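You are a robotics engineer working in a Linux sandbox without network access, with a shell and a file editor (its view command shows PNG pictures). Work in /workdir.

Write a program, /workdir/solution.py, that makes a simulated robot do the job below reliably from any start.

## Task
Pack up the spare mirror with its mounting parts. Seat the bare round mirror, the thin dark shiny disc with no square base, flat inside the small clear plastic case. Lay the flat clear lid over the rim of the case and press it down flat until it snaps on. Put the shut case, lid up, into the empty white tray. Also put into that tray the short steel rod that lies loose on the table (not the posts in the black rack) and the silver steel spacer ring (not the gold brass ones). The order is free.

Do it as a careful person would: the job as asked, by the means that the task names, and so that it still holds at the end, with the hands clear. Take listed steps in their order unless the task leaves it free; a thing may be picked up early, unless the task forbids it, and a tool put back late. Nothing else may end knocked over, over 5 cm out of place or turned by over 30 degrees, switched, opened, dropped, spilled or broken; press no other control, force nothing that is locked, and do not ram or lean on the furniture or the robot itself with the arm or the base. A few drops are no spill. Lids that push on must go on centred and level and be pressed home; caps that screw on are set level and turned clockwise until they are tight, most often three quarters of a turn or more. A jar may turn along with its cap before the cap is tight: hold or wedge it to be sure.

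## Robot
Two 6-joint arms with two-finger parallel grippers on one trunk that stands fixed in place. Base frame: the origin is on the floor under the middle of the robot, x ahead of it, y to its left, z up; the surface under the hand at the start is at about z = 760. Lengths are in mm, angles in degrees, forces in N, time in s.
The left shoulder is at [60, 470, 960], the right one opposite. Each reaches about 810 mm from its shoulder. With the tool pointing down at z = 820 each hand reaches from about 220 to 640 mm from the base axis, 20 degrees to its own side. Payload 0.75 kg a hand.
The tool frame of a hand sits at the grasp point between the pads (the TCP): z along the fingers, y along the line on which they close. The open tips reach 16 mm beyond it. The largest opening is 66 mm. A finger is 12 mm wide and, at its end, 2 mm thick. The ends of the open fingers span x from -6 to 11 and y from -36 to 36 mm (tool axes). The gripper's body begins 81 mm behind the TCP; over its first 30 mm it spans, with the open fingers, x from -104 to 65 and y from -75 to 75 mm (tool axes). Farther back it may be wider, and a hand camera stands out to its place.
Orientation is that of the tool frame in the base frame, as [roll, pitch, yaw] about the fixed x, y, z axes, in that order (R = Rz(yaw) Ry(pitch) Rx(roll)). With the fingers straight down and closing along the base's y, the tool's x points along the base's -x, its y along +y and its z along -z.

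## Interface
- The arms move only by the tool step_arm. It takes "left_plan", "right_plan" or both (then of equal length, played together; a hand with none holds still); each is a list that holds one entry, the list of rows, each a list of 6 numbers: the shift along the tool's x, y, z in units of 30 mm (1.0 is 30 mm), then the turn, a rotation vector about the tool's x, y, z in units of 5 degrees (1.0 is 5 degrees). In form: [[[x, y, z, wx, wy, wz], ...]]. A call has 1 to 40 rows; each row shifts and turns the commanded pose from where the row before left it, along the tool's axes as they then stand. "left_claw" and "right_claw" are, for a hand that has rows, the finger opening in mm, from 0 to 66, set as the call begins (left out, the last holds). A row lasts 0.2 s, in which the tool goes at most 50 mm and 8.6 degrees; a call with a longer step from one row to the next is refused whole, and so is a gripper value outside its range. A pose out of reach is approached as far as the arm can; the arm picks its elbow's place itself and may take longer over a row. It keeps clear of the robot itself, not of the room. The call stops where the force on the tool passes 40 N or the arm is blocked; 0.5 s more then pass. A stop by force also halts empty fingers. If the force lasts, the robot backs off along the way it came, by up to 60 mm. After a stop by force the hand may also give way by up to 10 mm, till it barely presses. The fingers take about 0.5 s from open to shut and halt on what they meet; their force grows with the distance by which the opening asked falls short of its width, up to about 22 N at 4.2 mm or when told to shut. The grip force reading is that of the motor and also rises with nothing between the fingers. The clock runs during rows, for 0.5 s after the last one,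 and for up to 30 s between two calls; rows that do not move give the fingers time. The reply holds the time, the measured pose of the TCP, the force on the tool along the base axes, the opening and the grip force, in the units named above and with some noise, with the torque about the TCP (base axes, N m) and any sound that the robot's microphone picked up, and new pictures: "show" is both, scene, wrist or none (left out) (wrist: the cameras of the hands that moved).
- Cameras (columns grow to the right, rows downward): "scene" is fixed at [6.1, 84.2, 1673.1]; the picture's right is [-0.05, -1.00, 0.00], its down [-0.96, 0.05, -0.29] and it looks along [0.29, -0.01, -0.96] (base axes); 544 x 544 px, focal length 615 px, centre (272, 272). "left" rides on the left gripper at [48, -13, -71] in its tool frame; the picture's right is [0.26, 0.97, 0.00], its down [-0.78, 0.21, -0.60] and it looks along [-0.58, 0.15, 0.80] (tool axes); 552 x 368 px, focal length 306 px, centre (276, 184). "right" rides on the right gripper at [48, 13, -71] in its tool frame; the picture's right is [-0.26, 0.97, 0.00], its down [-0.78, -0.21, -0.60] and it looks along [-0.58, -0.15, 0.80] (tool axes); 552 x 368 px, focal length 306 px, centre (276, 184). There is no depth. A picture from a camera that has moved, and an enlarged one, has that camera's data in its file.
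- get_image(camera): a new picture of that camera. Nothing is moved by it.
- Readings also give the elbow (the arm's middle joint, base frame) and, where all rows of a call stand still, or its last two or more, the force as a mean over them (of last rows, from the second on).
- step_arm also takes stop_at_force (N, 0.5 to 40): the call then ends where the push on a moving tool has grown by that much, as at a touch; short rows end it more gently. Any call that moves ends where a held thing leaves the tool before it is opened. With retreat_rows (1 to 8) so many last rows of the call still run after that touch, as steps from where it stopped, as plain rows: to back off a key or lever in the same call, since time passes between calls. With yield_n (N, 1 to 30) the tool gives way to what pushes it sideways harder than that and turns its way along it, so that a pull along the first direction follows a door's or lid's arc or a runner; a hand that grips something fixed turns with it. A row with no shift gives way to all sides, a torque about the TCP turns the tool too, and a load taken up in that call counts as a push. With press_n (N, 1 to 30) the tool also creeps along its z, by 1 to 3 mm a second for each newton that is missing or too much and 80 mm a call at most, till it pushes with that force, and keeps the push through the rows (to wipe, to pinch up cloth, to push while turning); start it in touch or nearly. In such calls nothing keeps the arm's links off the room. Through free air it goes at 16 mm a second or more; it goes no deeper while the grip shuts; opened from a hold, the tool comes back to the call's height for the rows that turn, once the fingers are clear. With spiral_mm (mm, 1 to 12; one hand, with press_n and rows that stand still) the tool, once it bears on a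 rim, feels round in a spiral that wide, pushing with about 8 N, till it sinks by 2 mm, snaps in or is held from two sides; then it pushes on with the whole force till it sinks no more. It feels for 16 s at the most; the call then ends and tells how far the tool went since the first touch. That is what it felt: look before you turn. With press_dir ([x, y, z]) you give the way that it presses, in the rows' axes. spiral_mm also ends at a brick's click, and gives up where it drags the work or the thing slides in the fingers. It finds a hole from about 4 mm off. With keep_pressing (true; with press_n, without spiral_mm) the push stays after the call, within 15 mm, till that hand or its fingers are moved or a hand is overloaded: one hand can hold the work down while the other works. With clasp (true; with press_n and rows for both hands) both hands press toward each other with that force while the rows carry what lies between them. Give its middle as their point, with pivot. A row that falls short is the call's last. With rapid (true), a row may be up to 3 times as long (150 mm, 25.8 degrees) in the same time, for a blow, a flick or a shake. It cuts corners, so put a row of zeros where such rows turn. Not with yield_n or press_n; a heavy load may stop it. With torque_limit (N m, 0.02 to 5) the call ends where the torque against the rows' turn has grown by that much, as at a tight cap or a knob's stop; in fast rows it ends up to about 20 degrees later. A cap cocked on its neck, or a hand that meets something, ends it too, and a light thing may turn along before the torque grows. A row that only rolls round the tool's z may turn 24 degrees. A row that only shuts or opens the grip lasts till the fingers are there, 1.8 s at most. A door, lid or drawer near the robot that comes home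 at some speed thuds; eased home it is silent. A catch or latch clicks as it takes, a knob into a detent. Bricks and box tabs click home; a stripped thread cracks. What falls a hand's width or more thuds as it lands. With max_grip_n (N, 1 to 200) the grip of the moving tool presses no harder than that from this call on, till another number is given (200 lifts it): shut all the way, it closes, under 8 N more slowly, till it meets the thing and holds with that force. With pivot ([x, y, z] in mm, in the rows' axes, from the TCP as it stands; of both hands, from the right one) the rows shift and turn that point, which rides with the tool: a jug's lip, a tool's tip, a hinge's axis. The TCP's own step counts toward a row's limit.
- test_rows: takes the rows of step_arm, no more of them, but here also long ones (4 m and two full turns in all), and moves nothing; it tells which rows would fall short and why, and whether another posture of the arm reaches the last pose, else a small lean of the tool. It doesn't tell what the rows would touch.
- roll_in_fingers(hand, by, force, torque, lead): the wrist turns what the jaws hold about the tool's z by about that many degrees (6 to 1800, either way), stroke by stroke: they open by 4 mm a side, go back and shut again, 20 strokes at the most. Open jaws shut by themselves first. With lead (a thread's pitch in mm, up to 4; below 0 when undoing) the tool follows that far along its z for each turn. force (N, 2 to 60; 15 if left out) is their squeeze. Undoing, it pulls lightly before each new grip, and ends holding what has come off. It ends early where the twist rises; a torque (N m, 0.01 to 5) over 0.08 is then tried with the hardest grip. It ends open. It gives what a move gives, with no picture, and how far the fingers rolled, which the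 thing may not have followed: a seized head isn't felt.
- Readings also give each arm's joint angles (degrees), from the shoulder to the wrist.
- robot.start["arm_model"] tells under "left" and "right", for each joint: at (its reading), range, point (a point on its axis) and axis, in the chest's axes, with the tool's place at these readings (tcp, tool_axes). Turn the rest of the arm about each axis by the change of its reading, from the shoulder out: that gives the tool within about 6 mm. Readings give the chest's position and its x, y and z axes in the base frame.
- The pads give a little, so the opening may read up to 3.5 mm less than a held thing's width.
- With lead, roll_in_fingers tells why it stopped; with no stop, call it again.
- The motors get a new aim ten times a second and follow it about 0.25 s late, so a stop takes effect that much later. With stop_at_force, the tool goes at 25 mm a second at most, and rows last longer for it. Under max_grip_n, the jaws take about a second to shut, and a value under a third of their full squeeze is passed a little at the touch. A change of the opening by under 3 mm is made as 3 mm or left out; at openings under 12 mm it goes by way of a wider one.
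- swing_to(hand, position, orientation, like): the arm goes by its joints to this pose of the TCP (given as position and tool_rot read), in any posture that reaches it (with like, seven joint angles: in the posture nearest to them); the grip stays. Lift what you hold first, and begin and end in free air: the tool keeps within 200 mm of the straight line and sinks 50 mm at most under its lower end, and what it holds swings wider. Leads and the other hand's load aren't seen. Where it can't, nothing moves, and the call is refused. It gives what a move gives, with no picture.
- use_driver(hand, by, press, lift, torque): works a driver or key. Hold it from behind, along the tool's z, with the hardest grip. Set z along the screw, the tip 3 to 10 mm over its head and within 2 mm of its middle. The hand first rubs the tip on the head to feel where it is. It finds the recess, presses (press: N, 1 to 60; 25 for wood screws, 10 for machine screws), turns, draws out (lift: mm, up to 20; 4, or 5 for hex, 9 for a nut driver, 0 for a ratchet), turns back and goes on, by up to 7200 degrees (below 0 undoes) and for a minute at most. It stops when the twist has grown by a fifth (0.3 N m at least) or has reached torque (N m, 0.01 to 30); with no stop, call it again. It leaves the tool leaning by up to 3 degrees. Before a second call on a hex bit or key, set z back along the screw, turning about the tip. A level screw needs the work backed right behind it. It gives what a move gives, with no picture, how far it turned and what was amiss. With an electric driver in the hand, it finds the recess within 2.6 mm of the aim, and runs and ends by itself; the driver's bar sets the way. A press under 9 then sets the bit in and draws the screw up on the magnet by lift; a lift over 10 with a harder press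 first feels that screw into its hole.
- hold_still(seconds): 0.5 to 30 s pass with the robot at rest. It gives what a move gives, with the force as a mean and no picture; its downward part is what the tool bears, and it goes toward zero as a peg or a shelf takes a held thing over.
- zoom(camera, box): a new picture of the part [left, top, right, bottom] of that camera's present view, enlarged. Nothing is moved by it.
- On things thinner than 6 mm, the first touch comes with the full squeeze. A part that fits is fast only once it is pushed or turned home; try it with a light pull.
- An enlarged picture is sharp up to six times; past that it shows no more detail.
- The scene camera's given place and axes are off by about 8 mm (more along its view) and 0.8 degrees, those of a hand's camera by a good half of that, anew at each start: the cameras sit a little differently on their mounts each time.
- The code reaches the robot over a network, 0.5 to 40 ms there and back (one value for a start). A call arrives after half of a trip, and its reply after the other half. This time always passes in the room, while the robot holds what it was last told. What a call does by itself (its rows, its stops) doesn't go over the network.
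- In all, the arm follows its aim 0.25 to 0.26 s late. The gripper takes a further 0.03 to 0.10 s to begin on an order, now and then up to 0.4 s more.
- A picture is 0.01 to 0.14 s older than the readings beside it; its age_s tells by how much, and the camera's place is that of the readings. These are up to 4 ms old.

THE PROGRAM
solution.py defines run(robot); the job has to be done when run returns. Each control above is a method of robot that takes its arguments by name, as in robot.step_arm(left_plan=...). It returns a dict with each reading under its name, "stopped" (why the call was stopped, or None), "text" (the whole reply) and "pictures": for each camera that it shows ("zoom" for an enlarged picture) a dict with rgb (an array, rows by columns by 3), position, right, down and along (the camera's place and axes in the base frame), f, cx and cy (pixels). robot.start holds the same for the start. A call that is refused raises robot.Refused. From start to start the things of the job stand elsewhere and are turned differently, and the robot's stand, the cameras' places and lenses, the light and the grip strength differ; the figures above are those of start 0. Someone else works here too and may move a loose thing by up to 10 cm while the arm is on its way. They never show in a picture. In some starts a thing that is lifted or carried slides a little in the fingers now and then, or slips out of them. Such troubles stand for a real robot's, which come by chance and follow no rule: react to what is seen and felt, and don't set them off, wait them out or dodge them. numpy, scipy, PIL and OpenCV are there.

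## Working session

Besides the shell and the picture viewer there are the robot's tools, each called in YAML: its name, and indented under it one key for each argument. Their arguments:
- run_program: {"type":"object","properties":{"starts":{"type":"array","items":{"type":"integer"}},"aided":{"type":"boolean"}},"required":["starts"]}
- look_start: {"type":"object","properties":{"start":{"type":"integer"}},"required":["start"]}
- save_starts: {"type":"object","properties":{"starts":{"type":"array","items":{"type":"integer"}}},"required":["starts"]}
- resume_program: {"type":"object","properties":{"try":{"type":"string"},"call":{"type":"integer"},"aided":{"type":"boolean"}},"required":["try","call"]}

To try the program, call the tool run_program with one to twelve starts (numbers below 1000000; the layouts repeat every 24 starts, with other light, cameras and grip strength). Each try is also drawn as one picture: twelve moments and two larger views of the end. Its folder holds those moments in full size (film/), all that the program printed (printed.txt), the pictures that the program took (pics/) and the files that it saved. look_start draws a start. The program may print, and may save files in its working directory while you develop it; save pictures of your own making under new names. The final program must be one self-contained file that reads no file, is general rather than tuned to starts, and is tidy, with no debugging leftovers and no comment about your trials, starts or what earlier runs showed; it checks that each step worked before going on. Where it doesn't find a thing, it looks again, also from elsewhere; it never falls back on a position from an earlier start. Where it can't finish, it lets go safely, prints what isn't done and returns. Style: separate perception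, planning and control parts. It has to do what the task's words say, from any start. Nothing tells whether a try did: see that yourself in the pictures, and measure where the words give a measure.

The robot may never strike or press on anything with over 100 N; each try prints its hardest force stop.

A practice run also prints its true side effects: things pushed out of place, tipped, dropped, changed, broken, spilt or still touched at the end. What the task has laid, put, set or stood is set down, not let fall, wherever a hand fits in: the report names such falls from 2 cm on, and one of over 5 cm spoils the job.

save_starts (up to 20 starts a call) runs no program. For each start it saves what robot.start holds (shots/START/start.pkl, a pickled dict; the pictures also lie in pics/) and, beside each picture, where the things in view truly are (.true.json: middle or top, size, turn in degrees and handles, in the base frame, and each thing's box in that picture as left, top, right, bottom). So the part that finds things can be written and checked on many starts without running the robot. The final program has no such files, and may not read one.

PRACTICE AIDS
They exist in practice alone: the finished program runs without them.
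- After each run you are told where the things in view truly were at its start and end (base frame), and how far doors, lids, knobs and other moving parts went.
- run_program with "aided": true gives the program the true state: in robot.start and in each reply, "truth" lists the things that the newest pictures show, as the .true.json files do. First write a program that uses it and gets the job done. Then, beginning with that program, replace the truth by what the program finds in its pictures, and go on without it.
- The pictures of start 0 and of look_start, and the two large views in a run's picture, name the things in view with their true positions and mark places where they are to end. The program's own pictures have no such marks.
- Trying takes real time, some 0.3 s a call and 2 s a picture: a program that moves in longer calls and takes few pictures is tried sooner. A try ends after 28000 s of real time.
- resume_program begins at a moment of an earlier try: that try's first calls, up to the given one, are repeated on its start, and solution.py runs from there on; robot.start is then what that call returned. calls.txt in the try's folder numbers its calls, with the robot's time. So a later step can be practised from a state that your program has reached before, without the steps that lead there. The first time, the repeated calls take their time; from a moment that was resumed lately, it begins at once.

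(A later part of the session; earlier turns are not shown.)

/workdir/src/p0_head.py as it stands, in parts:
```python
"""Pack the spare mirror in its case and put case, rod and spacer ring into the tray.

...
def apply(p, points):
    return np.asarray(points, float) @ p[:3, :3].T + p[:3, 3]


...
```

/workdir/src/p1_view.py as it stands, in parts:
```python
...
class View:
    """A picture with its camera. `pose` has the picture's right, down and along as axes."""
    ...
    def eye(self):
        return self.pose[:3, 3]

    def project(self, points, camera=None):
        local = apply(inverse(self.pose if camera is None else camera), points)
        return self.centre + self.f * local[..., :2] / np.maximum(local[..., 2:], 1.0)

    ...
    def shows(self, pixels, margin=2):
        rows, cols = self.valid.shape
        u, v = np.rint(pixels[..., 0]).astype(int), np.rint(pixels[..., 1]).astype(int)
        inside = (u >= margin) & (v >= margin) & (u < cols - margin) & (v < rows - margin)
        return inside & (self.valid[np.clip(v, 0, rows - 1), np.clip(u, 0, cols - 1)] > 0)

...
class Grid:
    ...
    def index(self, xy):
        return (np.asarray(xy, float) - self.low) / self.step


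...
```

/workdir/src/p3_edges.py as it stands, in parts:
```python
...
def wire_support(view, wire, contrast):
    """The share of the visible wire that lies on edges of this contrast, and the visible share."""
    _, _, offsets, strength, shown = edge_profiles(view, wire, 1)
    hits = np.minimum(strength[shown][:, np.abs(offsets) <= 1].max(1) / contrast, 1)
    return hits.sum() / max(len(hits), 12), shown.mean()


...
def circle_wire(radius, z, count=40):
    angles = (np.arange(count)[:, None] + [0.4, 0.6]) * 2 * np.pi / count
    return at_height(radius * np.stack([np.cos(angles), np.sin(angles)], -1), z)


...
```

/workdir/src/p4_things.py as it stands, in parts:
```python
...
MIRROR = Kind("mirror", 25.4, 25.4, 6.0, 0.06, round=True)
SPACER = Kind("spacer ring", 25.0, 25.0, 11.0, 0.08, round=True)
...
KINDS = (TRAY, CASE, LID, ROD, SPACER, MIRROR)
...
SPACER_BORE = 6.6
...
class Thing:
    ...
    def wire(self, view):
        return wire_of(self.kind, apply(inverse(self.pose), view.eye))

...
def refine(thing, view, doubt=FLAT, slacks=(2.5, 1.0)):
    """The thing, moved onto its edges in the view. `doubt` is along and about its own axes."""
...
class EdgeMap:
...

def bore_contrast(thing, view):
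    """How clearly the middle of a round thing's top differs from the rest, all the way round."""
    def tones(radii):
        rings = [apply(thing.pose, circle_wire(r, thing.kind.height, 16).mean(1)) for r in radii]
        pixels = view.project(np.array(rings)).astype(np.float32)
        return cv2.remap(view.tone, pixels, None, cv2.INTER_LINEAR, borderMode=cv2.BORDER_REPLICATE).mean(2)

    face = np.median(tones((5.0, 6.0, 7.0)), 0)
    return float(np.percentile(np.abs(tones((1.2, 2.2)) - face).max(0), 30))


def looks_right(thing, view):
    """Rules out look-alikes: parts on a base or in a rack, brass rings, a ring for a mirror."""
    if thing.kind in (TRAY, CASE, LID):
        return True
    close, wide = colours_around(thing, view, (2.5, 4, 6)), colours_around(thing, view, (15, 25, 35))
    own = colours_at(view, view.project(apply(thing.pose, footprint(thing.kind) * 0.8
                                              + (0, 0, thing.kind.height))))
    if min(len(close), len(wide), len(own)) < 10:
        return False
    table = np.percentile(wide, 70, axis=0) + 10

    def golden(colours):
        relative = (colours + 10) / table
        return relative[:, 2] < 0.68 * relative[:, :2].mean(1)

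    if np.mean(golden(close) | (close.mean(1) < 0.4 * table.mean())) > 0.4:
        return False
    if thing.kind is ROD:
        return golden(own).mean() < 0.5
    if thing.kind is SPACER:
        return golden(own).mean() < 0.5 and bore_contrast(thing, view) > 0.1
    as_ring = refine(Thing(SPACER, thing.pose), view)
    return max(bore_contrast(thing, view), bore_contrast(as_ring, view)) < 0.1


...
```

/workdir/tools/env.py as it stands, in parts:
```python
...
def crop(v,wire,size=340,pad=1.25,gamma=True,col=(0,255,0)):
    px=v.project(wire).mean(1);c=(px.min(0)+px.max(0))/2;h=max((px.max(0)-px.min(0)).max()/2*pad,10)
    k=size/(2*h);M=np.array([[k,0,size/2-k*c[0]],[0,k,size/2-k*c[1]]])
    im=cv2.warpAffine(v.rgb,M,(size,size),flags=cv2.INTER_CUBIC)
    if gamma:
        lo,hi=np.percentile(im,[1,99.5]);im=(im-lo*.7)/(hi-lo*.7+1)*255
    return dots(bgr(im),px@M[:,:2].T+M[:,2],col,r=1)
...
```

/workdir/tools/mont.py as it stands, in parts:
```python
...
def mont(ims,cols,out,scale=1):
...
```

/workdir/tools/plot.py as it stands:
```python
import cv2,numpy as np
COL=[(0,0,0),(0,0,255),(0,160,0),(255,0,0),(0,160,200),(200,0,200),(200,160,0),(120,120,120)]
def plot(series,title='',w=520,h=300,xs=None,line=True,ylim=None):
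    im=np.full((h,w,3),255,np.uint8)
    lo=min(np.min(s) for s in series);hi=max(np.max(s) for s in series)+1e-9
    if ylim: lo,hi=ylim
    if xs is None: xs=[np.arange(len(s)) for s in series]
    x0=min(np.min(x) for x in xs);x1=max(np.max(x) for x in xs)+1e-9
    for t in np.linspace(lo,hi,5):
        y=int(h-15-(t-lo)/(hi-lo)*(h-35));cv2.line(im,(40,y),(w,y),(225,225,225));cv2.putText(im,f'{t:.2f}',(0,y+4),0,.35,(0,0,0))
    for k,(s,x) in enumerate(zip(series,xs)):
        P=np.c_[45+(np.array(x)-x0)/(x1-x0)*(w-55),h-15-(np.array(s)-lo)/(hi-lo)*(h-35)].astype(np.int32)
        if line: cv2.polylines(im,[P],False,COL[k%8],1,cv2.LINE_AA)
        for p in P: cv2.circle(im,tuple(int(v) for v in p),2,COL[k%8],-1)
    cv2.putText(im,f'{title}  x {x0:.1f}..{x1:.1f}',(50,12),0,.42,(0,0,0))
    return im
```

```bash
cd /workdir; cat src/p5_hand.py src/p7_arm.py; cat tools/env.py tools/build.sh; cat exp/e1.py
```

```text
# --------------------------------------------------------------------------------------
# Perception: the hands
# --------------------------------------------------------------------------------------
# A hand's frame lies midway between its fingertips. z points up the fingers, y along the
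# line on which they close, and the hand camera looks toward +x.

HAND_IN_TOOL = pose(np.diag([-1.0, 1, -1]), (2.8, 0, 17.0))


def finger_section(opening, side, height):
    """Corners of a finger at this height over its tip: inner near, inner far, outer far, near."""
    near, far = -4.87 - 0.207 * height, 4.87 + 0.349 * height
    inner = side * (opening / 2 + 0.094 * height)
    outer = side * (opening / 2 + 2.0 + 0.426 * height)
    return np.array([[near, inner, height], [far, inner, height],
                     [far, outer, height], [near, outer, height]])


def finger_outline(opening, height):
    """The fingers' outline as the hand camera sees it; the dark side is always the same."""
    parts = []
    for side in (-1, 1):
        tip, top = finger_section(opening, side, 0), finger_section(opening, side, height)
        for a, b in ((top[3], tip[3]), (tip[0], tip[1]), (tip[1], top[1])):
            parts.append(strokes([a, b][::-side], 1.0)[1:-1])
    return np.concatenate(parts)


def find_mount(view, mount, opening):
    """The camera's true pose on its hand, from the outline of the open fingers; or None."""
    def sample(image, pixels):
        return cv2.remap(image, pixels.astype(np.float32), None, cv2.INTER_LINEAR,
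                         borderMode=cv2.BORDER_REPLICATE)

    def across(wire, camera):
        ends = view.project(wire, camera)
        tangent = ends[:, 1] - ends[:, 0]
        return ends.mean(1), tangent[:, ::-1] * (1, -1) / np.linalg.norm(tangent, axis=1)[:, None]

    grey, wire = view.rgb[..., :2].mean(2), finger_outline(opening, 15)
    _, normal = across(wire, mount)
    shifts = np.array(list(itertools.product(np.arange(-14.0, 14.1), repeat=3)))
    pixels = view.project(wire.mean(1) - shifts[:, None], mount)
    dark = blur(np.clip(grey, 30, 90), 1)
    contrast = (sample(dark, pixels + 2 * normal) - sample(dark, pixels - 2 * normal)).mean(1)
    twist, prior = np.r_[shifts[contrast.argmax()], 0, 0, 0], np.r_[[4.0] * 3, [0.3 * DEG] * 3]
    offsets = np.arange(-5, 5.1, 0.25)
    for height in (15, 30, 30):
        wire = finger_outline(opening, height)
        middle, normal = across(wire, nudged(mount, twist))
        profiles = sample(grey, middle[:, None] + offsets[:, None] * normal[:, None])
        slopes = ndimage.gaussian_filter1d(profiles, 2.5, axis=1, order=1)
        miss = offsets[slopes.argmax(1)]
        good = (slopes.max(1) > 2.5) & (np.abs(miss) < 4.6) & view.shows(middle, 6)

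        def residuals(x):
            moved = view.project(wire.mean(1), nudged(mount, x)) - middle
            return np.r_[(((moved * normal).sum(1) - miss) / np.hypot(0.5, miss))[good], x / prior]

        twist, _ = gauss_newton(residuals, twist, TWIST_STEPS, 2)
    view.mount_share = np.mean(good & (np.abs(miss) < 1.1))  # DEV
    return nudged(mount, twist) if np.mean(good & (np.abs(miss) < 1.1)) > 0.55 else None


def mask_fingers(view, mount, opening):
    """Marks the part of a hand view that the fingers hide."""
    hidden = np.zeros_like(view.valid)
    for side in (-1, 1):
        corners = np.vstack([finger_section(opening, side, h) for h in (0, 62)])
        hull = cv2.convexHull(np.rint(view.project(corners, mount)).astype(np.int32))
        cv2.fillConvexPoly(hidden, hull, 1)
    view.valid = 1 - cv2.dilate(hidden, disc(4 * view.f / 306))


class Chain:
    """Kinematics of an arm: between joint readings and the pose that they give the hand."""

    def __init__(self, start, side):
        model = {key: np.array(value) for key, value in start["arm_model"][side].items()}
        chest = pose(np.transpose(start["chest axes"]), start["chest position"])
        self.used = used = np.linalg.norm(model["axis"], axis=1) > 0.5
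        self.rest, self.limits = DEG * model["at"][used], DEG * model["range"][used]
        self.points = apply(chest, model["point"][used])
        self.axes = model["axis"][used] @ chest[:3, :3].T
        self.axes /= np.linalg.norm(self.axes, axis=1, keepdims=True)
        tool = pose(Rotation.from_matrix(model["tool_axes"].T).as_matrix(), model["tcp"])
        self.hand = chest @ tool @ HAND_IN_TOOL
        self.shoulder, self.wrist = self.points[1], apply(inverse(self.hand), self.points[4])

    def forward(self, joints):
        """The hand's pose, and its twist for each joint's turn."""
        moved, axes, points = np.eye(4), [], []
        turns = rot(self.axes * (joints - self.rest)[:, None])
        for axis, point, turn in zip(self.axes, self.points, turns):
            axes.append(moved[:3, :3] @ axis)
            points.append(apply(moved, point))
            moved = moved @ pose(turn, point - turn @ point)
        hand = moved @ self.hand
        return hand, np.hstack([np.cross(axes, hand[:3, 3] - np.array(points)), axes]).T

    def solve(self, hand, near):
        """Joint angles for this pose, or None if it is out of reach."""
        joints = np.array(near, float)
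        for _ in range(60):
            now, jac = self.forward(joints)
            step = np.linalg.lstsq(jac, twist_between(now, hand), rcond=None)[0]
            joints += step * min(1, 0.3 / (np.abs(step).max() + 1e-12))
            if np.abs(step).max() < 1e-5:
                return wrap(joints)
        return None

    def posture(self, hand):
        """Joint angles for this pose in the arm's usual posture, or None."""
        def bearing(p):
            return np.angle((apply(p, self.wrist) - self.shoulder)[:2] @ [1, 1j])

        near = self.rest.copy()
        near[0] += wrap(bearing(hand) - bearing(self.hand)) * self.axes[0, 2]
        rough, jac = self.forward(near)
        near[5] += twist_between(rough, hand)[3:] @ jac[3:, 5]
        return self.solve(hand, near)

    def allows(self, joints):
        margin = 8 * DEG
        return bool(np.all((joints > self.limits[:, 0] + margin) & (joints < self.limits[:, 1] - margin)))


class PoseError:
    """How far a hand truly lies from its reading, learnt from camera fixes.

    A Gaussian process: joint offsets, sag and frame offsets, and a smooth remainder.
    """
    NOISE = np.r_[[0.3] * 3, [0.1 * DEG] * 3]
    REMAINDER = np.r_[[1.2] * 3, [0.3 * DEG] * 3]
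    RANGE = DEG * np.array([25, 25, 30, 25, 30, 60])

    def __init__(self, chain):
        self.chain, self.fixes = chain, []
        self.inverse, self.weights = np.zeros((0, 0)), np.zeros(0)

    def _effects(self, joints):
        hand, jac = self.chain.forward(joints)
        frame = np.eye(6)
        frame[:3, 3:] = np.cross(np.eye(3), hand[:3, 3] - (350, 0, TABLE)).T
        return np.hstack([jac * 2 * DEG, jac * jac[2] / 500 * DEG,
                          frame * np.r_[[7] * 3, [0.4 * DEG] * 3],
                          np.kron(np.eye(2), hand[:3, :3]) * np.r_[[1.5] * 3, [0.5 * DEG] * 3]])

    def _kernel(self, joints, effects):
        blocks = [effects @ other_effects.T + np.diag(self.REMAINDER ** 2)
                  * np.exp(-0.5 * np.sum(((joints - other) / self.RANGE) ** 2))
                  for other, other_effects, _ in self.fixes]
        return np.hstack([np.zeros((6, 0))] + blocks)

    def add(self, joints, true_pose):
        twist = twist_between(self.chain.forward(joints)[0], true_pose)
        self.fixes = self.fixes[-29:] + [(joints, self._effects(joints), twist)]
        age = np.arange(len(self.fixes))[::-1]
        noise = np.outer(1 + np.minimum(age, 2), self.NOISE).ravel()
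        kernel = np.vstack([self._kernel(*fix[:2]) for fix in self.fixes])
        self.inverse = np.linalg.inv(kernel + np.diag(noise ** 2))
        self.weights = self.inverse @ np.concatenate([fix[2] for fix in self.fixes])

    def twist(self, joints):
        return self._kernel(joints, self._effects(joints)) @ self.weights

    def doubt(self, joints):
        """How far off the corrected position may still be."""
        effects = self._effects(joints)
        kernel = self._kernel(joints, effects)
        spread = effects @ effects.T + np.diag(self.REMAINDER ** 2) - kernel @ self.inverse @ kernel.T
        return float(np.sqrt(np.diag(spread)[:2].max()))


# --------------------------------------------------------------------------------------
# Control: one arm
# --------------------------------------------------------------------------------------

class Arm:
    """Moves a hand to true poses, against the joints' friction and the readings' errors."""
    # How far a joint's aim must lead it before it moves backward, and forward.
    LEADS = DEG * np.array([[-0.17, -1.4, -0.4, -0.15, -0.25, -0.2],
                            [0.17, 0.9, 0.4, 0.15, 0.25, 0.2]])

    def __init__(self, robot, side):
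        self.robot, self.side = robot, side
        self.chain = Chain(robot.start, side)
        self.error = PoseError(self.chain)
        self.joints, self.leads = self.chain.rest, self.LEADS.copy()
        self._read(robot.start)
        self.command, self.aim = self.reading, self.joints

    def _read(self, reply):
        side = self.side
        turn = Rotation.from_euler("xyz", reply[f"{side}_tool_rot"], degrees=True).as_matrix()
        self.reading = pose(turn, reply[f"{side}_position"]) @ HAND_IN_TOOL
        rough = DEG * np.array(reply[f"{side}_joint angles"])[self.chain.used]
        fine = self.chain.solve(self.reading, rough)
        self.joints = rough if fine is None else fine
        self.opening, self.force = reply[f"{side}_width"], np.array(reply[f"{side}_force"])

    @property
    def pose(self):
        """Where the hand truly is, as far as is known."""
        return nudged(self.reading, self.error.twist(self.joints))

    def joints_for(self, target):
        """Joint readings at which the hand truly has this pose; None if it is out of reach."""
        joints = self.chain.posture(target)
        for _ in range(3):
            if joints is None:
                return None
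            twist = self.error.twist(joints)
            joints = self.chain.solve(nudged(target, -twist), joints)
        return joints if joints is not None and self.chain.allows(joints) else None

    def _line(self, start, end, speed):
        """Joint angles along a straight line of the hand, eased at both ends."""
        a, b = self.chain.forward(start)[0], self.chain.forward(end)[0]
        twist = twist_between(a, b)
        size = max(np.linalg.norm(twist[:3]) / speed, np.abs(end - start).max() / (7 * DEG))
        path = []
        for share in (1 - np.cos(np.linspace(0, np.pi, int(1.6 * size) + 3)[1:])) / 2:
            rough = start + share * (end - start)
            turn = self.chain.forward(rough)[0][:3, :3]
            fine = self.chain.solve(pose(turn, a[:3, 3] + share * twist[:3]), rough)
            path.append(fine if fine is not None and self.chain.allows(fine) else rough)
        return path

    def _led(self, path):
        """Aims that lead each joint along the path by its friction, and the last directions."""
        lead, turned, aims = self.aim - path[0], np.zeros(6), []
        anchor = path[0]
        for before, after in zip(path, path[1:]):
            moving = np.abs(after - anchor) > 0.03 * DEG
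            turned = np.where(moving, np.sign(after - anchor), turned)
            anchor = np.where(moving, after, anchor)
            lead = np.where(moving, np.where(turned > 0, self.leads[1], self.leads[0]), lead)
            if not aims and np.abs(before + lead - self.aim).max() > 0.3 * DEG:
                aims.append(before + lead)
            aims.append(after + lead)
        return aims, turned

    def _rows(self, commands):
        """Rows through these commanded poses, on the 0.1 mm raster that the robot keeps."""
        rows, tool = [], self.command @ inverse(HAND_IN_TOOL)
        for command in commands:
            start = tool
            whole = twist_between(start, command @ inverse(HAND_IN_TOOL))
            count = 1 + int(max(np.linalg.norm(whole[:3]) / 46, np.linalg.norm(whole[3:]) / (8.2 * DEG)))
            for k in range(1, count + 1):
                ahead = nudged(start, whole * k / count)
                ahead[:3, 3] = ahead[:3, 3].round(1)
                step, tool = inverse(tool) @ ahead, ahead
                rows.append(np.r_[step[:3, 3] / 30, rotvec(step[:3, :3]) / (5 * DEG)].tolist())
        self.command = tool @ HAND_IN_TOOL
        return rows

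    def _step(self, rows, opening=None, **options):
        if opening is not None:
            options[f"{self.side}_claw"] = float(np.clip(opening, 0, 66))
        reply = self.robot.step_arm(**{f"{self.side}_plan": [rows]}, **options)
        self._read(reply)
        return reply

    def move(self, *targets, speed=35.0, free=True, opening=None, show=None):
        """Goes in straight lines through these poses. `free` says that it touches nothing."""
        path = [self.joints]
        for target in targets:
            joints = self.joints_for(target)
            if joints is None:
                raise Trouble(f"the {self.side} arm cannot reach {target[:3, 3].round()}")
            path += self._line(path[-1], joints, speed)
        aims, turned = self._led(path)
        if WIGGLE[0] == 1:
            aims = aims[:-1] + [aims[-1] + np.r_[0, 0, 0, 0, 0, -0.8 * DEG * (turned[5] or 1)], aims[-1]]
        if WIGGLE[0] == 2:
            last = aims[-1]
            aims = [aim + np.r_[0, 0, 0, 0, 0, 0.7 * DEG * ((len(aims) - k + 1) % 2) * -(turned[5] or 1)] for k, aim in enumerate(aims)]
        rows = self._rows([self.chain.forward(aim)[0] for aim in aims])
        self.aim = aims[-1]
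        rows += [STILL] * bool(show)
        while rows:
            options = {"show": show} if show and len(rows) <= 40 else {}
            reply, rows = self._step(rows[:40], opening, **options), rows[40:]
            if reply["stopped"]:
                self.resync()
                raise Trouble(f"the {self.side} arm was stopped: {reply['stopped']}")
        if free:
            lead = self.aim - self.joints
            for row, direction in enumerate((-1, 1)):
                went = (turned == direction) & (np.abs(self.joints - path[0]) > 0.05 * DEG)
                self.leads[row] += LEARN * went * (lead - self.leads[row])
            self.leads = np.clip(self.leads, self.LEADS - 0.6 * DEG, self.LEADS + 0.6 * DEG)
        self.last = dict(turned=turned, goal=path[-1], start=path[0], n=len(aims))  # DEV
        return reply

    def resync(self):
        self.command, self.aim = self.reading, self.joints


STILL = [0.0] * 6
LEARN = 0.6
WIGGLE=[0]
import glob,sys,pickle,json,time
sys.path.insert(0,'/workdir/tools')
from plot import plot
from mont import mont
for _f in sorted(glob.glob('/workdir/src/p*.py')): exec(compile(open(_f).read(),_f,'exec'))
np.set_printoptions(precision=2,suppress=True,linewidth=200)
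def bgr(im): return np.ascontiguousarray(np.clip(im,0,255).astype(np.uint8)[...,::-1])
def dots(im,P,col=(0,255,0),r=1):
    for p in np.reshape(P,(-1,2)):
        if np.all(np.abs(p)<5000): cv2.circle(im,(int(round(p[0]*8)),int(round(p[1]*8))),int(r*8),col,-1,cv2.LINE_AA,3)
    return im
def read_pose(r,h): return pose(Rotation.from_euler('xyz',r[h+'_tool_rot'],degrees=True).as_matrix(),r[h+'_position'])
def crop(v,wire,size=340,pad=1.25,gamma=True,col=(0,255,0)):
    px=v.project(wire).mean(1);c=(px.min(0)+px.max(0))/2;h=max((px.max(0)-px.min(0)).max()/2*pad,10)
    k=size/(2*h);M=np.array([[k,0,size/2-k*c[0]],[0,k,size/2-k*c[1]]])
    im=cv2.warpAffine(v.rgb,M,(size,size),flags=cv2.INTER_CUBIC)
    if gamma:
        lo,hi=np.percentile(im,[1,99.5]);im=(im-lo*.7)/(hi-lo*.7+1)*255
    return dots(bgr(im),px@M[:,:2].T+M[:,2],col,r=1)
NAMES={'round mirror':'MIRROR','clear optics case':'CASE','optics case lid':'LID','steel post':'ROD','steel spacer':'SPACER','drying tray':'TRAY'}
def truths(lst):
    out={}
    for e in lst:
        if 'centre' in e and e['name'] in NAMES:
            k=globals()[NAMES[e['name']]];out[k]=lying(k,e['centre'][:2],(e['yaw']+(90 if k is ROD else 0))*DEG,e['foot_top_z'][0])
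    return out
def layout(n):
    out={}
    for m in (n%24,n%24+24):
        for c in('scene','left','right'):
            try: out.update(truths(json.load(open(f'/workdir/shots/{m}/pics/000_{c}.true.json'))['things']))
            except OSError: pass
    return out
#!/bin/bash
# build.sh extra.py...: solution.py = src + extras
cd /workdir; cat src/p*.py "$@" > solution.py; python3 -m py_compile solution.py && wc -l solution.py

import pickle
def run(robot):
    np.set_printoptions(precision=2,suppress=True,linewidth=200)
    LOG=[]
    A={h:Arm(robot,h) for h in('left','right')}
    P=lambda x,y,z,yaw=0:pose(rot_z(yaw*DEG),[x,y,z])
    A['left'].move(P(300,500,1000));A['right'].move(P(300,-460,1000))
    rng=np.random.default_rng(0)
    for h,sg,w in(('right',-1,0),('right',-1,1),('right',-1,2),('left',1,0),('left',1,1),('left',1,2)):
        WIGGLE[0]=w
        a=A[h]
        def go(T,tag,**k):
            r=a.move(T,**k);e=twist_between(T,a.pose)
            LOG.append(dict(w=w,h=h,tag=tag,T=T,e=e,q=a.joints,aim=a.aim,**a.last,force=a.force))
            0 and print(h[0],f'{tag:8s}',e/np.r_[1,1,1,[DEG]*3],'lead',(a.aim-a.joints)/DEG,a.last['turned'].astype(int),a.last['n'])
        for x,y,yaw in [(350,140,-90),(300,0,20),(420,60,-40),(250,200,60),(330,20,0)]:
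            T=lambda z,dx=0:P(x,sg*y,z,yaw)@P(dx,0,0)
            go(T(860,-20),'hover');go(T(828),'near',speed=15);go(T(820),'down',speed=4);go(T(820),'fix',speed=4);go(T(820),'fix',speed=4);go(T(860),'lift',speed=15)
        a.move(P(300,sg*460,1000))
    pickle.dump(LOG,open('log.pkl','wb'))
```

View /workdir/start0/pics/000_scene.png

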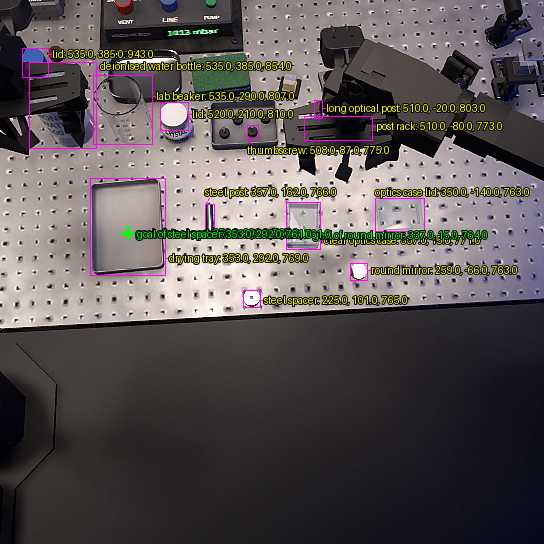

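```bash
cd /workdir; cat /tmp/d4.py; ls /tmp/*.py /tmp/*.pkl; ls runs; ls runs/008_start3 runs/008_start3/pics; cat exp/e2.py; cat runs/008_start3/calls.txt | head -50
```

```text
exec(open('tools/env.py').read())
def mk(d):
    v=View.__new__(View);v.__dict__.update(d);return v
S=pickle.load(open('/tmp/set1.pkl','rb'));ims=[];K={k.name:k for k in KINDS};rng=np.random.default_rng(0)
for i,(n,h,tag,v,T) in enumerate(S):
    v=mk(v);t0=time.time();s=f'{n} {h[0]} {tag[:10]:10s}'
    if h=='s':
        G=Grid((150,-400),(600,560),0.75);B=Board([v],G);E=EdgeMap(v,(190,-300),(560,480),TABLE+10);F=[]
        for k in KINDS:
            t=find(k,E,F,0.85,count=12)
            s+=f' | {k.name[:4]} '+('--' if t is None else f'{np.linalg.norm(t.xy-T[k.name][:2,3]):.0f} {t.support:.2f}'+(f' b{bore_contrast(t,v):.2f}' if k.round else ''))
            if t: F.append(t)
        cl,front=find_clutter(B,F,G);g=Grid((150,-400),(600,560),1.2);im=bgr(v.flatten(g,TABLE)[0]);dots(im,g.index(cl)[:,::-1],(0,0,255),3);cv2.line(im,(0,int(g.index((front,0))[0])),(900,int(g.index((front,0))[0])),(0,255,0));ims.append(im)
    else:
        for nm,p in T.items():
            k=K[nm];t=Thing(k,p)
            if np.linalg.norm(t.xy-v.eye[:2])>90 or v.shows(v.project(apply(p,t.wire(v)).mean(1))).mean()<0.3: continue
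            f=find_again(t,v,[Thing(K[m],q) for m,q in T.items() if m!=nm])
            s+=f' | {k.name[:4]} '+('--' if f is None else f'{np.linalg.norm(f.xy-t.xy):.1f} {f.support:.2f} {f.shown:.2f}'+(f' b{bore_contrast(f,v):.2f}' if k.round else ''))
    print(s,f'{time.time()-t0:.1f}s')
mont(ims,2,'v/a.png')
/tmp/a1.py
/tmp/a2.py
/tmp/a3.py
/tmp/b1.py
/tmp/b2.py
/tmp/b3.py
/tmp/b4.py
/tmp/c1.py
/tmp/c2.py
/tmp/c3.py
/tmp/c4.py
/tmp/c5.py
/tmp/cands.pkl
/tmp/d1.py
/tmp/d2.py
/tmp/d3.py
/tmp/d4.py
/tmp/set1.pkl
/tmp/t.py
/tmp/t2.py
/tmp/t3.py
/tmp/t4.py
/tmp/t5.py
/tmp/t6.py
/tmp/t7.py
/tmp/t8.py
/tmp/views.pkl
003_start0
004_start0
004_start1
005_start0
005_start4
006_start0
006_start4
007_start4
008_start12
008_start13
008_start15
008_start21
008_start22
008_start3
008_start5
008_start7
009_start0
010_start0
011_start0
runs/008_start3:
calls.txt
film
film.png
log.pkl
pics
printed.txt
solution.py

runs/008_start3/pics:
000_left.json
000_left.png
000_right.json
000_right.png
000_scene.json
000_scene.png
004_scene.json
004_scene.png
005_zoom.json
005_zoom.png
006_zoom.json
006_zoom.png
007_zoom.json
007_zoom.png
008_zoom.json
008_zoom.png
009_zoom.json
009_zoom.png
010_zoom.json
010_zoom.png
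011_zoom.json
011_zoom.png
012_scene.json
012_scene.png
013_left.json
013_left.png
014_left.json
014_left.png
016_left.json
016_left.png
018_left.json
018_left.png
020_left.json
020_left.png
022_left.json
022_left.png
023_left.json
023_left.png
029_right.json
029_right.png
030_right.json
030_right.png
031_right.json
031_right.png
034_right.json
034_right.png
035_right.json
035_right.png
038_right.json
038_right.png
040_right.json
040_right.png

import pickle
def run(robot):
    np.set_printoptions(precision=2,suppress=True,linewidth=200)
    LOG=[]
    A={h:Arm(robot,h) for h in('left','right')}
    P=lambda x,y,z,yaw=0:pose(rot_z(yaw*DEG),[x,y,z])
    A['left'].move(P(300,500,1000))
    a=A['right'];a.move(P(330,-20,900));a.move(P(330,-20,880))
    def send(cmds,tag,**kw):
        rows=a._rows(cmds)
        if 'pure' in tag: rows=[r[:3]+[0.,0.,0.] for r in rows]
        if 'still' in tag: rows=[STILL]*len(rows)
        r=a._step(rows,**kw);aim=a.chain.solve(a.command,a.joints)
        LOG.append(dict(tag=tag,aim=aim,q=a.joints,cmd=a.command,read=a.reading,ja=r['right_joint angles'],t=r['t']))
        a.aim=aim
    for n in (1,5):
        for i in range(14): send([nudged(a.command,np.r_[0,0,-1.0*(k+1)/n,0,0,0]) for k in range(n)],f'pure z {n}')
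        for i in range(4): send([a.command]*n,f'still {n}')
        for i in range(14): send([nudged(a.command,np.r_[0,0,-1.0*(k+1)/n,1e-5*(k+1),0,0]) for k in range(n)],f'z+tiny {n}')
        for j,d in((1,0.1),(0,0.1),(2,0.1),(4,0.1)):
            for i in range(14): send([a.chain.forward(a.aim+np.eye(6)[j]*d*DEG*(k+1)/n)[0] for k in range(n)],f'joint{j} {n}')
        a.move(P(330,-20,900));a.move(P(330,-20,880))
    pickle.dump(LOG,open('log.pkl','wb'))
1 1.9 s step_arm
2 5.5 s step_arm
3 5.5 s get_image
4 5.6 s zoom
5 5.8 s zoom
6 5.9 s zoom
7 6.0 s zoom
8 6.2 s zoom
9 6.3 s zoom
10 6.5 s zoom
11 7.3 s step_arm
12 10.9 s step_arm
13 14.2 s step_arm
14 15.3 s step_arm
15 16.2 s step_arm
16 19.6 s step_arm
17 20.7 s step_arm
18 21.6 s step_arm
19 24.4 s step_arm
20 25.5 s step_arm
21 26.4 s step_arm
22 28.9 s step_arm
23 31.2 s step_arm
24 34.6 s step_arm
25 36.1 s step_arm
26 37.2 s step_arm
27 38.1 s step_arm
28 41.3 s step_arm
29 42.4 s step_arm
30 43.4 s step_arm
31 49.0 s step_arm
32 50.1 s step_arm
33 51.0 s step_arm
34 54.1 s step_arm
35 56.2 s step_arm
```

```bash
cd /workdir; cat > /tmp/d5.py <<'E'
exec(open('tools/env.py').read())
def mk(d):
    v=View.__new__(View);v.__dict__.update(d);return v
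S=pickle.load(open('/tmp/set1.pkl','rb'));ims=[];K={k.name:k for k in KINDS}
for i,(n,h,tag,v,T) in enumerate(S):
    v=mk(v)
    for nm in ('mirror','spacer ring'):
        if nm not in T: continue
        p=T[nm];t=Thing(K[nm],p)
        if h!='s' and (np.linalg.norm(t.xy-v.eye[:2])>170 or v.shows(v.project(apply(p,t.wire(v)).mean(1))).mean()<0.6): continue
        f=refine(t,v);r=refine(Thing(SPACER,f.pose),v);m=refine(Thing(MIRROR,f.pose),v)
        s=f'{n}{h[0]} {nm[0]} M{m.support:.2f} S{r.support:.2f}';s2=f'b{bore_contrast(m,v):.2f} {bore_contrast(r,v):.2f} {int(looks_right(f,v))}'
        im=crop(v,apply(f.pose,f.wire(v))[::4],150,1.5,False)
        cv2.putText(im,s,(2,11),0,0.38,(0,255,255));cv2.putText(im,s2,(2,145),0,0.38,(0,255,255));ims.append((nm,im))
ims=[b for a,b in sorted(ims,key=lambda x:x[0])]
print(len(ims));mont(ims,10,'v/a.png')
E
python3 /tmp/d5.py; cat tools/mont.py
```

```text
47
import sys,cv2,numpy as np
def mont(ims,cols,out,scale=1):
    h=max(i.shape[0] for i in ims);w=max(i.shape[1] for i in ims)
    P=[]
    for i in ims:
        if i.ndim==2: i=np.dstack([i]*3)
        c=np.zeros((h,w,3),np.uint8);c[:i.shape[0],:i.shape[1]]=np.clip(i,0,255);P.append(c)
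    while len(P)%cols:P.append(np.zeros((h,w,3),np.uint8))
    M=np.vstack([np.hstack(P[r:r+cols]) for r in range(0,len(P),cols)])
    if scale!=1: M=cv2.resize(M,None,fx=scale,fy=scale,interpolation=cv2.INTER_AREA if scale<1 else cv2.INTER_CUBIC)
    cv2.imwrite(out,M)
if __name__=='__main__':
    mont([cv2.imread(f) for f in sys.argv[4:]],int(sys.argv[2]),sys.argv[1],float(sys.argv[3]))
```

View /workdir/v/a.png

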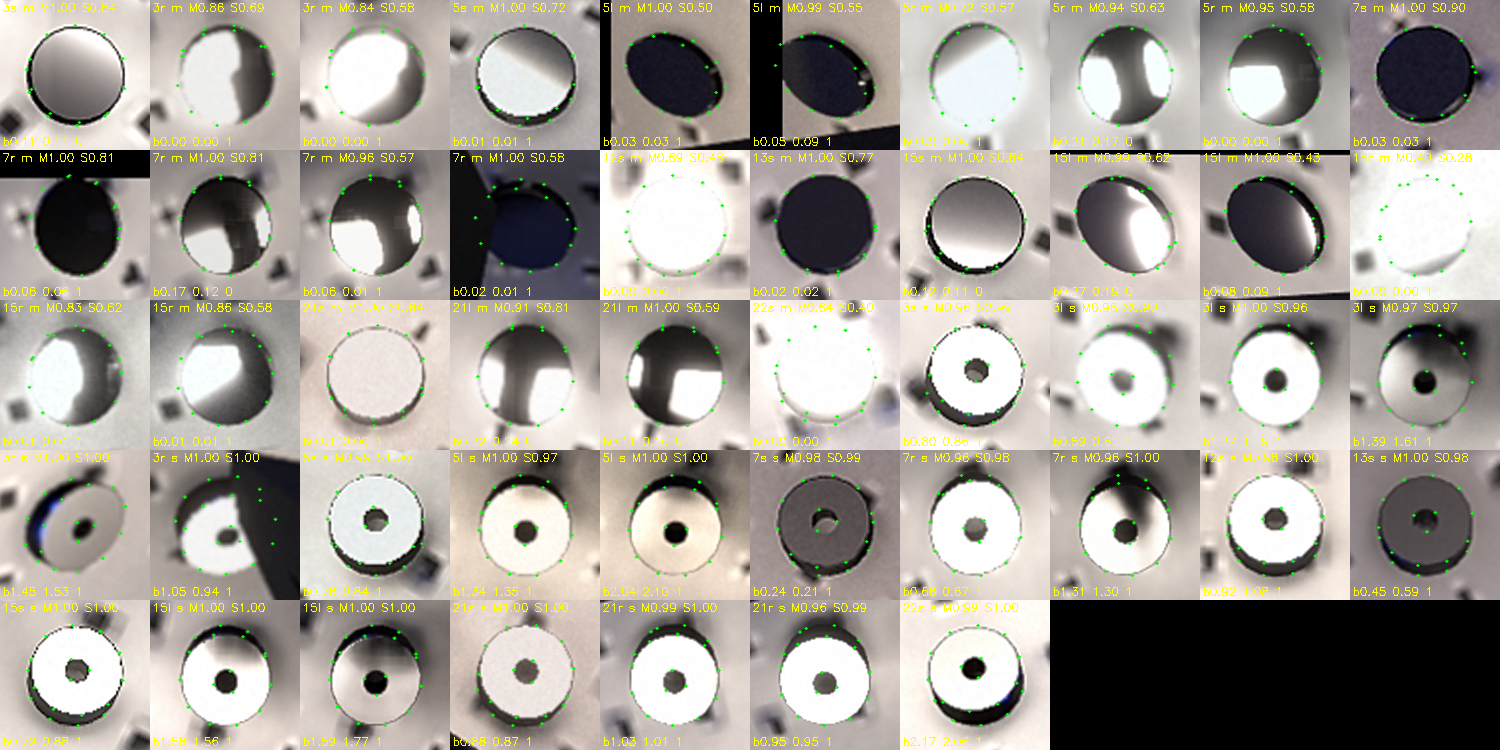

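```bash
cd /workdir; python3 - <<'E'
import re
s=open('src/p4_things.py').read()
a=s.index('def bore_contrast');b=s.index('def looks_right')
s=s[:a]+'''def bore_share(ring, view):
    """How much of a bore's outline shows in the middle of a ring's top."""
    wire = apply(ring.pose, circle_wire(SPACER_BORE / 2, SPACER.height, 16))
    shifts = itertools.product((-0.5, 0, 0.5), (-0.5, 0, 0.5), (0,))
    return max(wire_support(view, wire + shift, SPACER.contrast)[0] for shift in shifts)


'''+s[b:]
s=s.replace('''golden(own).mean() < 0.5 and bore_contrast(thing, view) > 0.1
    as_ring = refine(Thing(SPACER, thing.pose), view)
    return max(bore_contrast(thing, view), bore_contrast(as_ring, view)) < 0.1''','''golden(own).mean() < 0.5 and bore_share(thing, view) > 0.75
    return bore_share(refine(Thing(SPACER, thing.pose), view), view) < 0.75''')
open('src/p4_things.py','w').write(s)
E
cat > /tmp/d5.py <<'E'
exec(open('tools/env.py').read())
def mk(d):
    v=View.__new__(View);v.__dict__.update(d);return v
S=pickle.load(open('/tmp/set1.pkl','rb'));K={k.name:k for k in KINDS};R={'mirror':[],'spacer ring':[]}
for i,(n,h,tag,v,T) in enumerate(S):
    v=mk(v)
    for nm in R:
        if nm not in T: continue
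        p=T[nm];t=Thing(K[nm],p)
        if h!='s' and (np.linalg.norm(t.xy-v.eye[:2])>270 or v.shows(v.project(apply(p,t.wire(v)).mean(1))).mean()<0.6): continue
        f=refine(t,v);r=refine(Thing(SPACER,f.pose),v)
        R[nm].append(bore_share(r,v))
for k in R: print(k,np.sort(R[k]))
E
python3 /tmp/d5.py
```

```text
mirror [0.02 0.02 0.02 0.05 0.05 0.06 0.07 0.08 0.09 0.1  0.11 0.12 0.13 0.13 0.21 0.25 0.25 0.27 0.3  0.32 0.34 0.43 0.44 0.46 0.47 0.47]
spacer ring [0.75 0.96 0.98 1.   1.   1.   1.   1.   1.   1.   1.   1.   1.   1.   1.   1.   1.   1.   1.   1.   1.  ]
```

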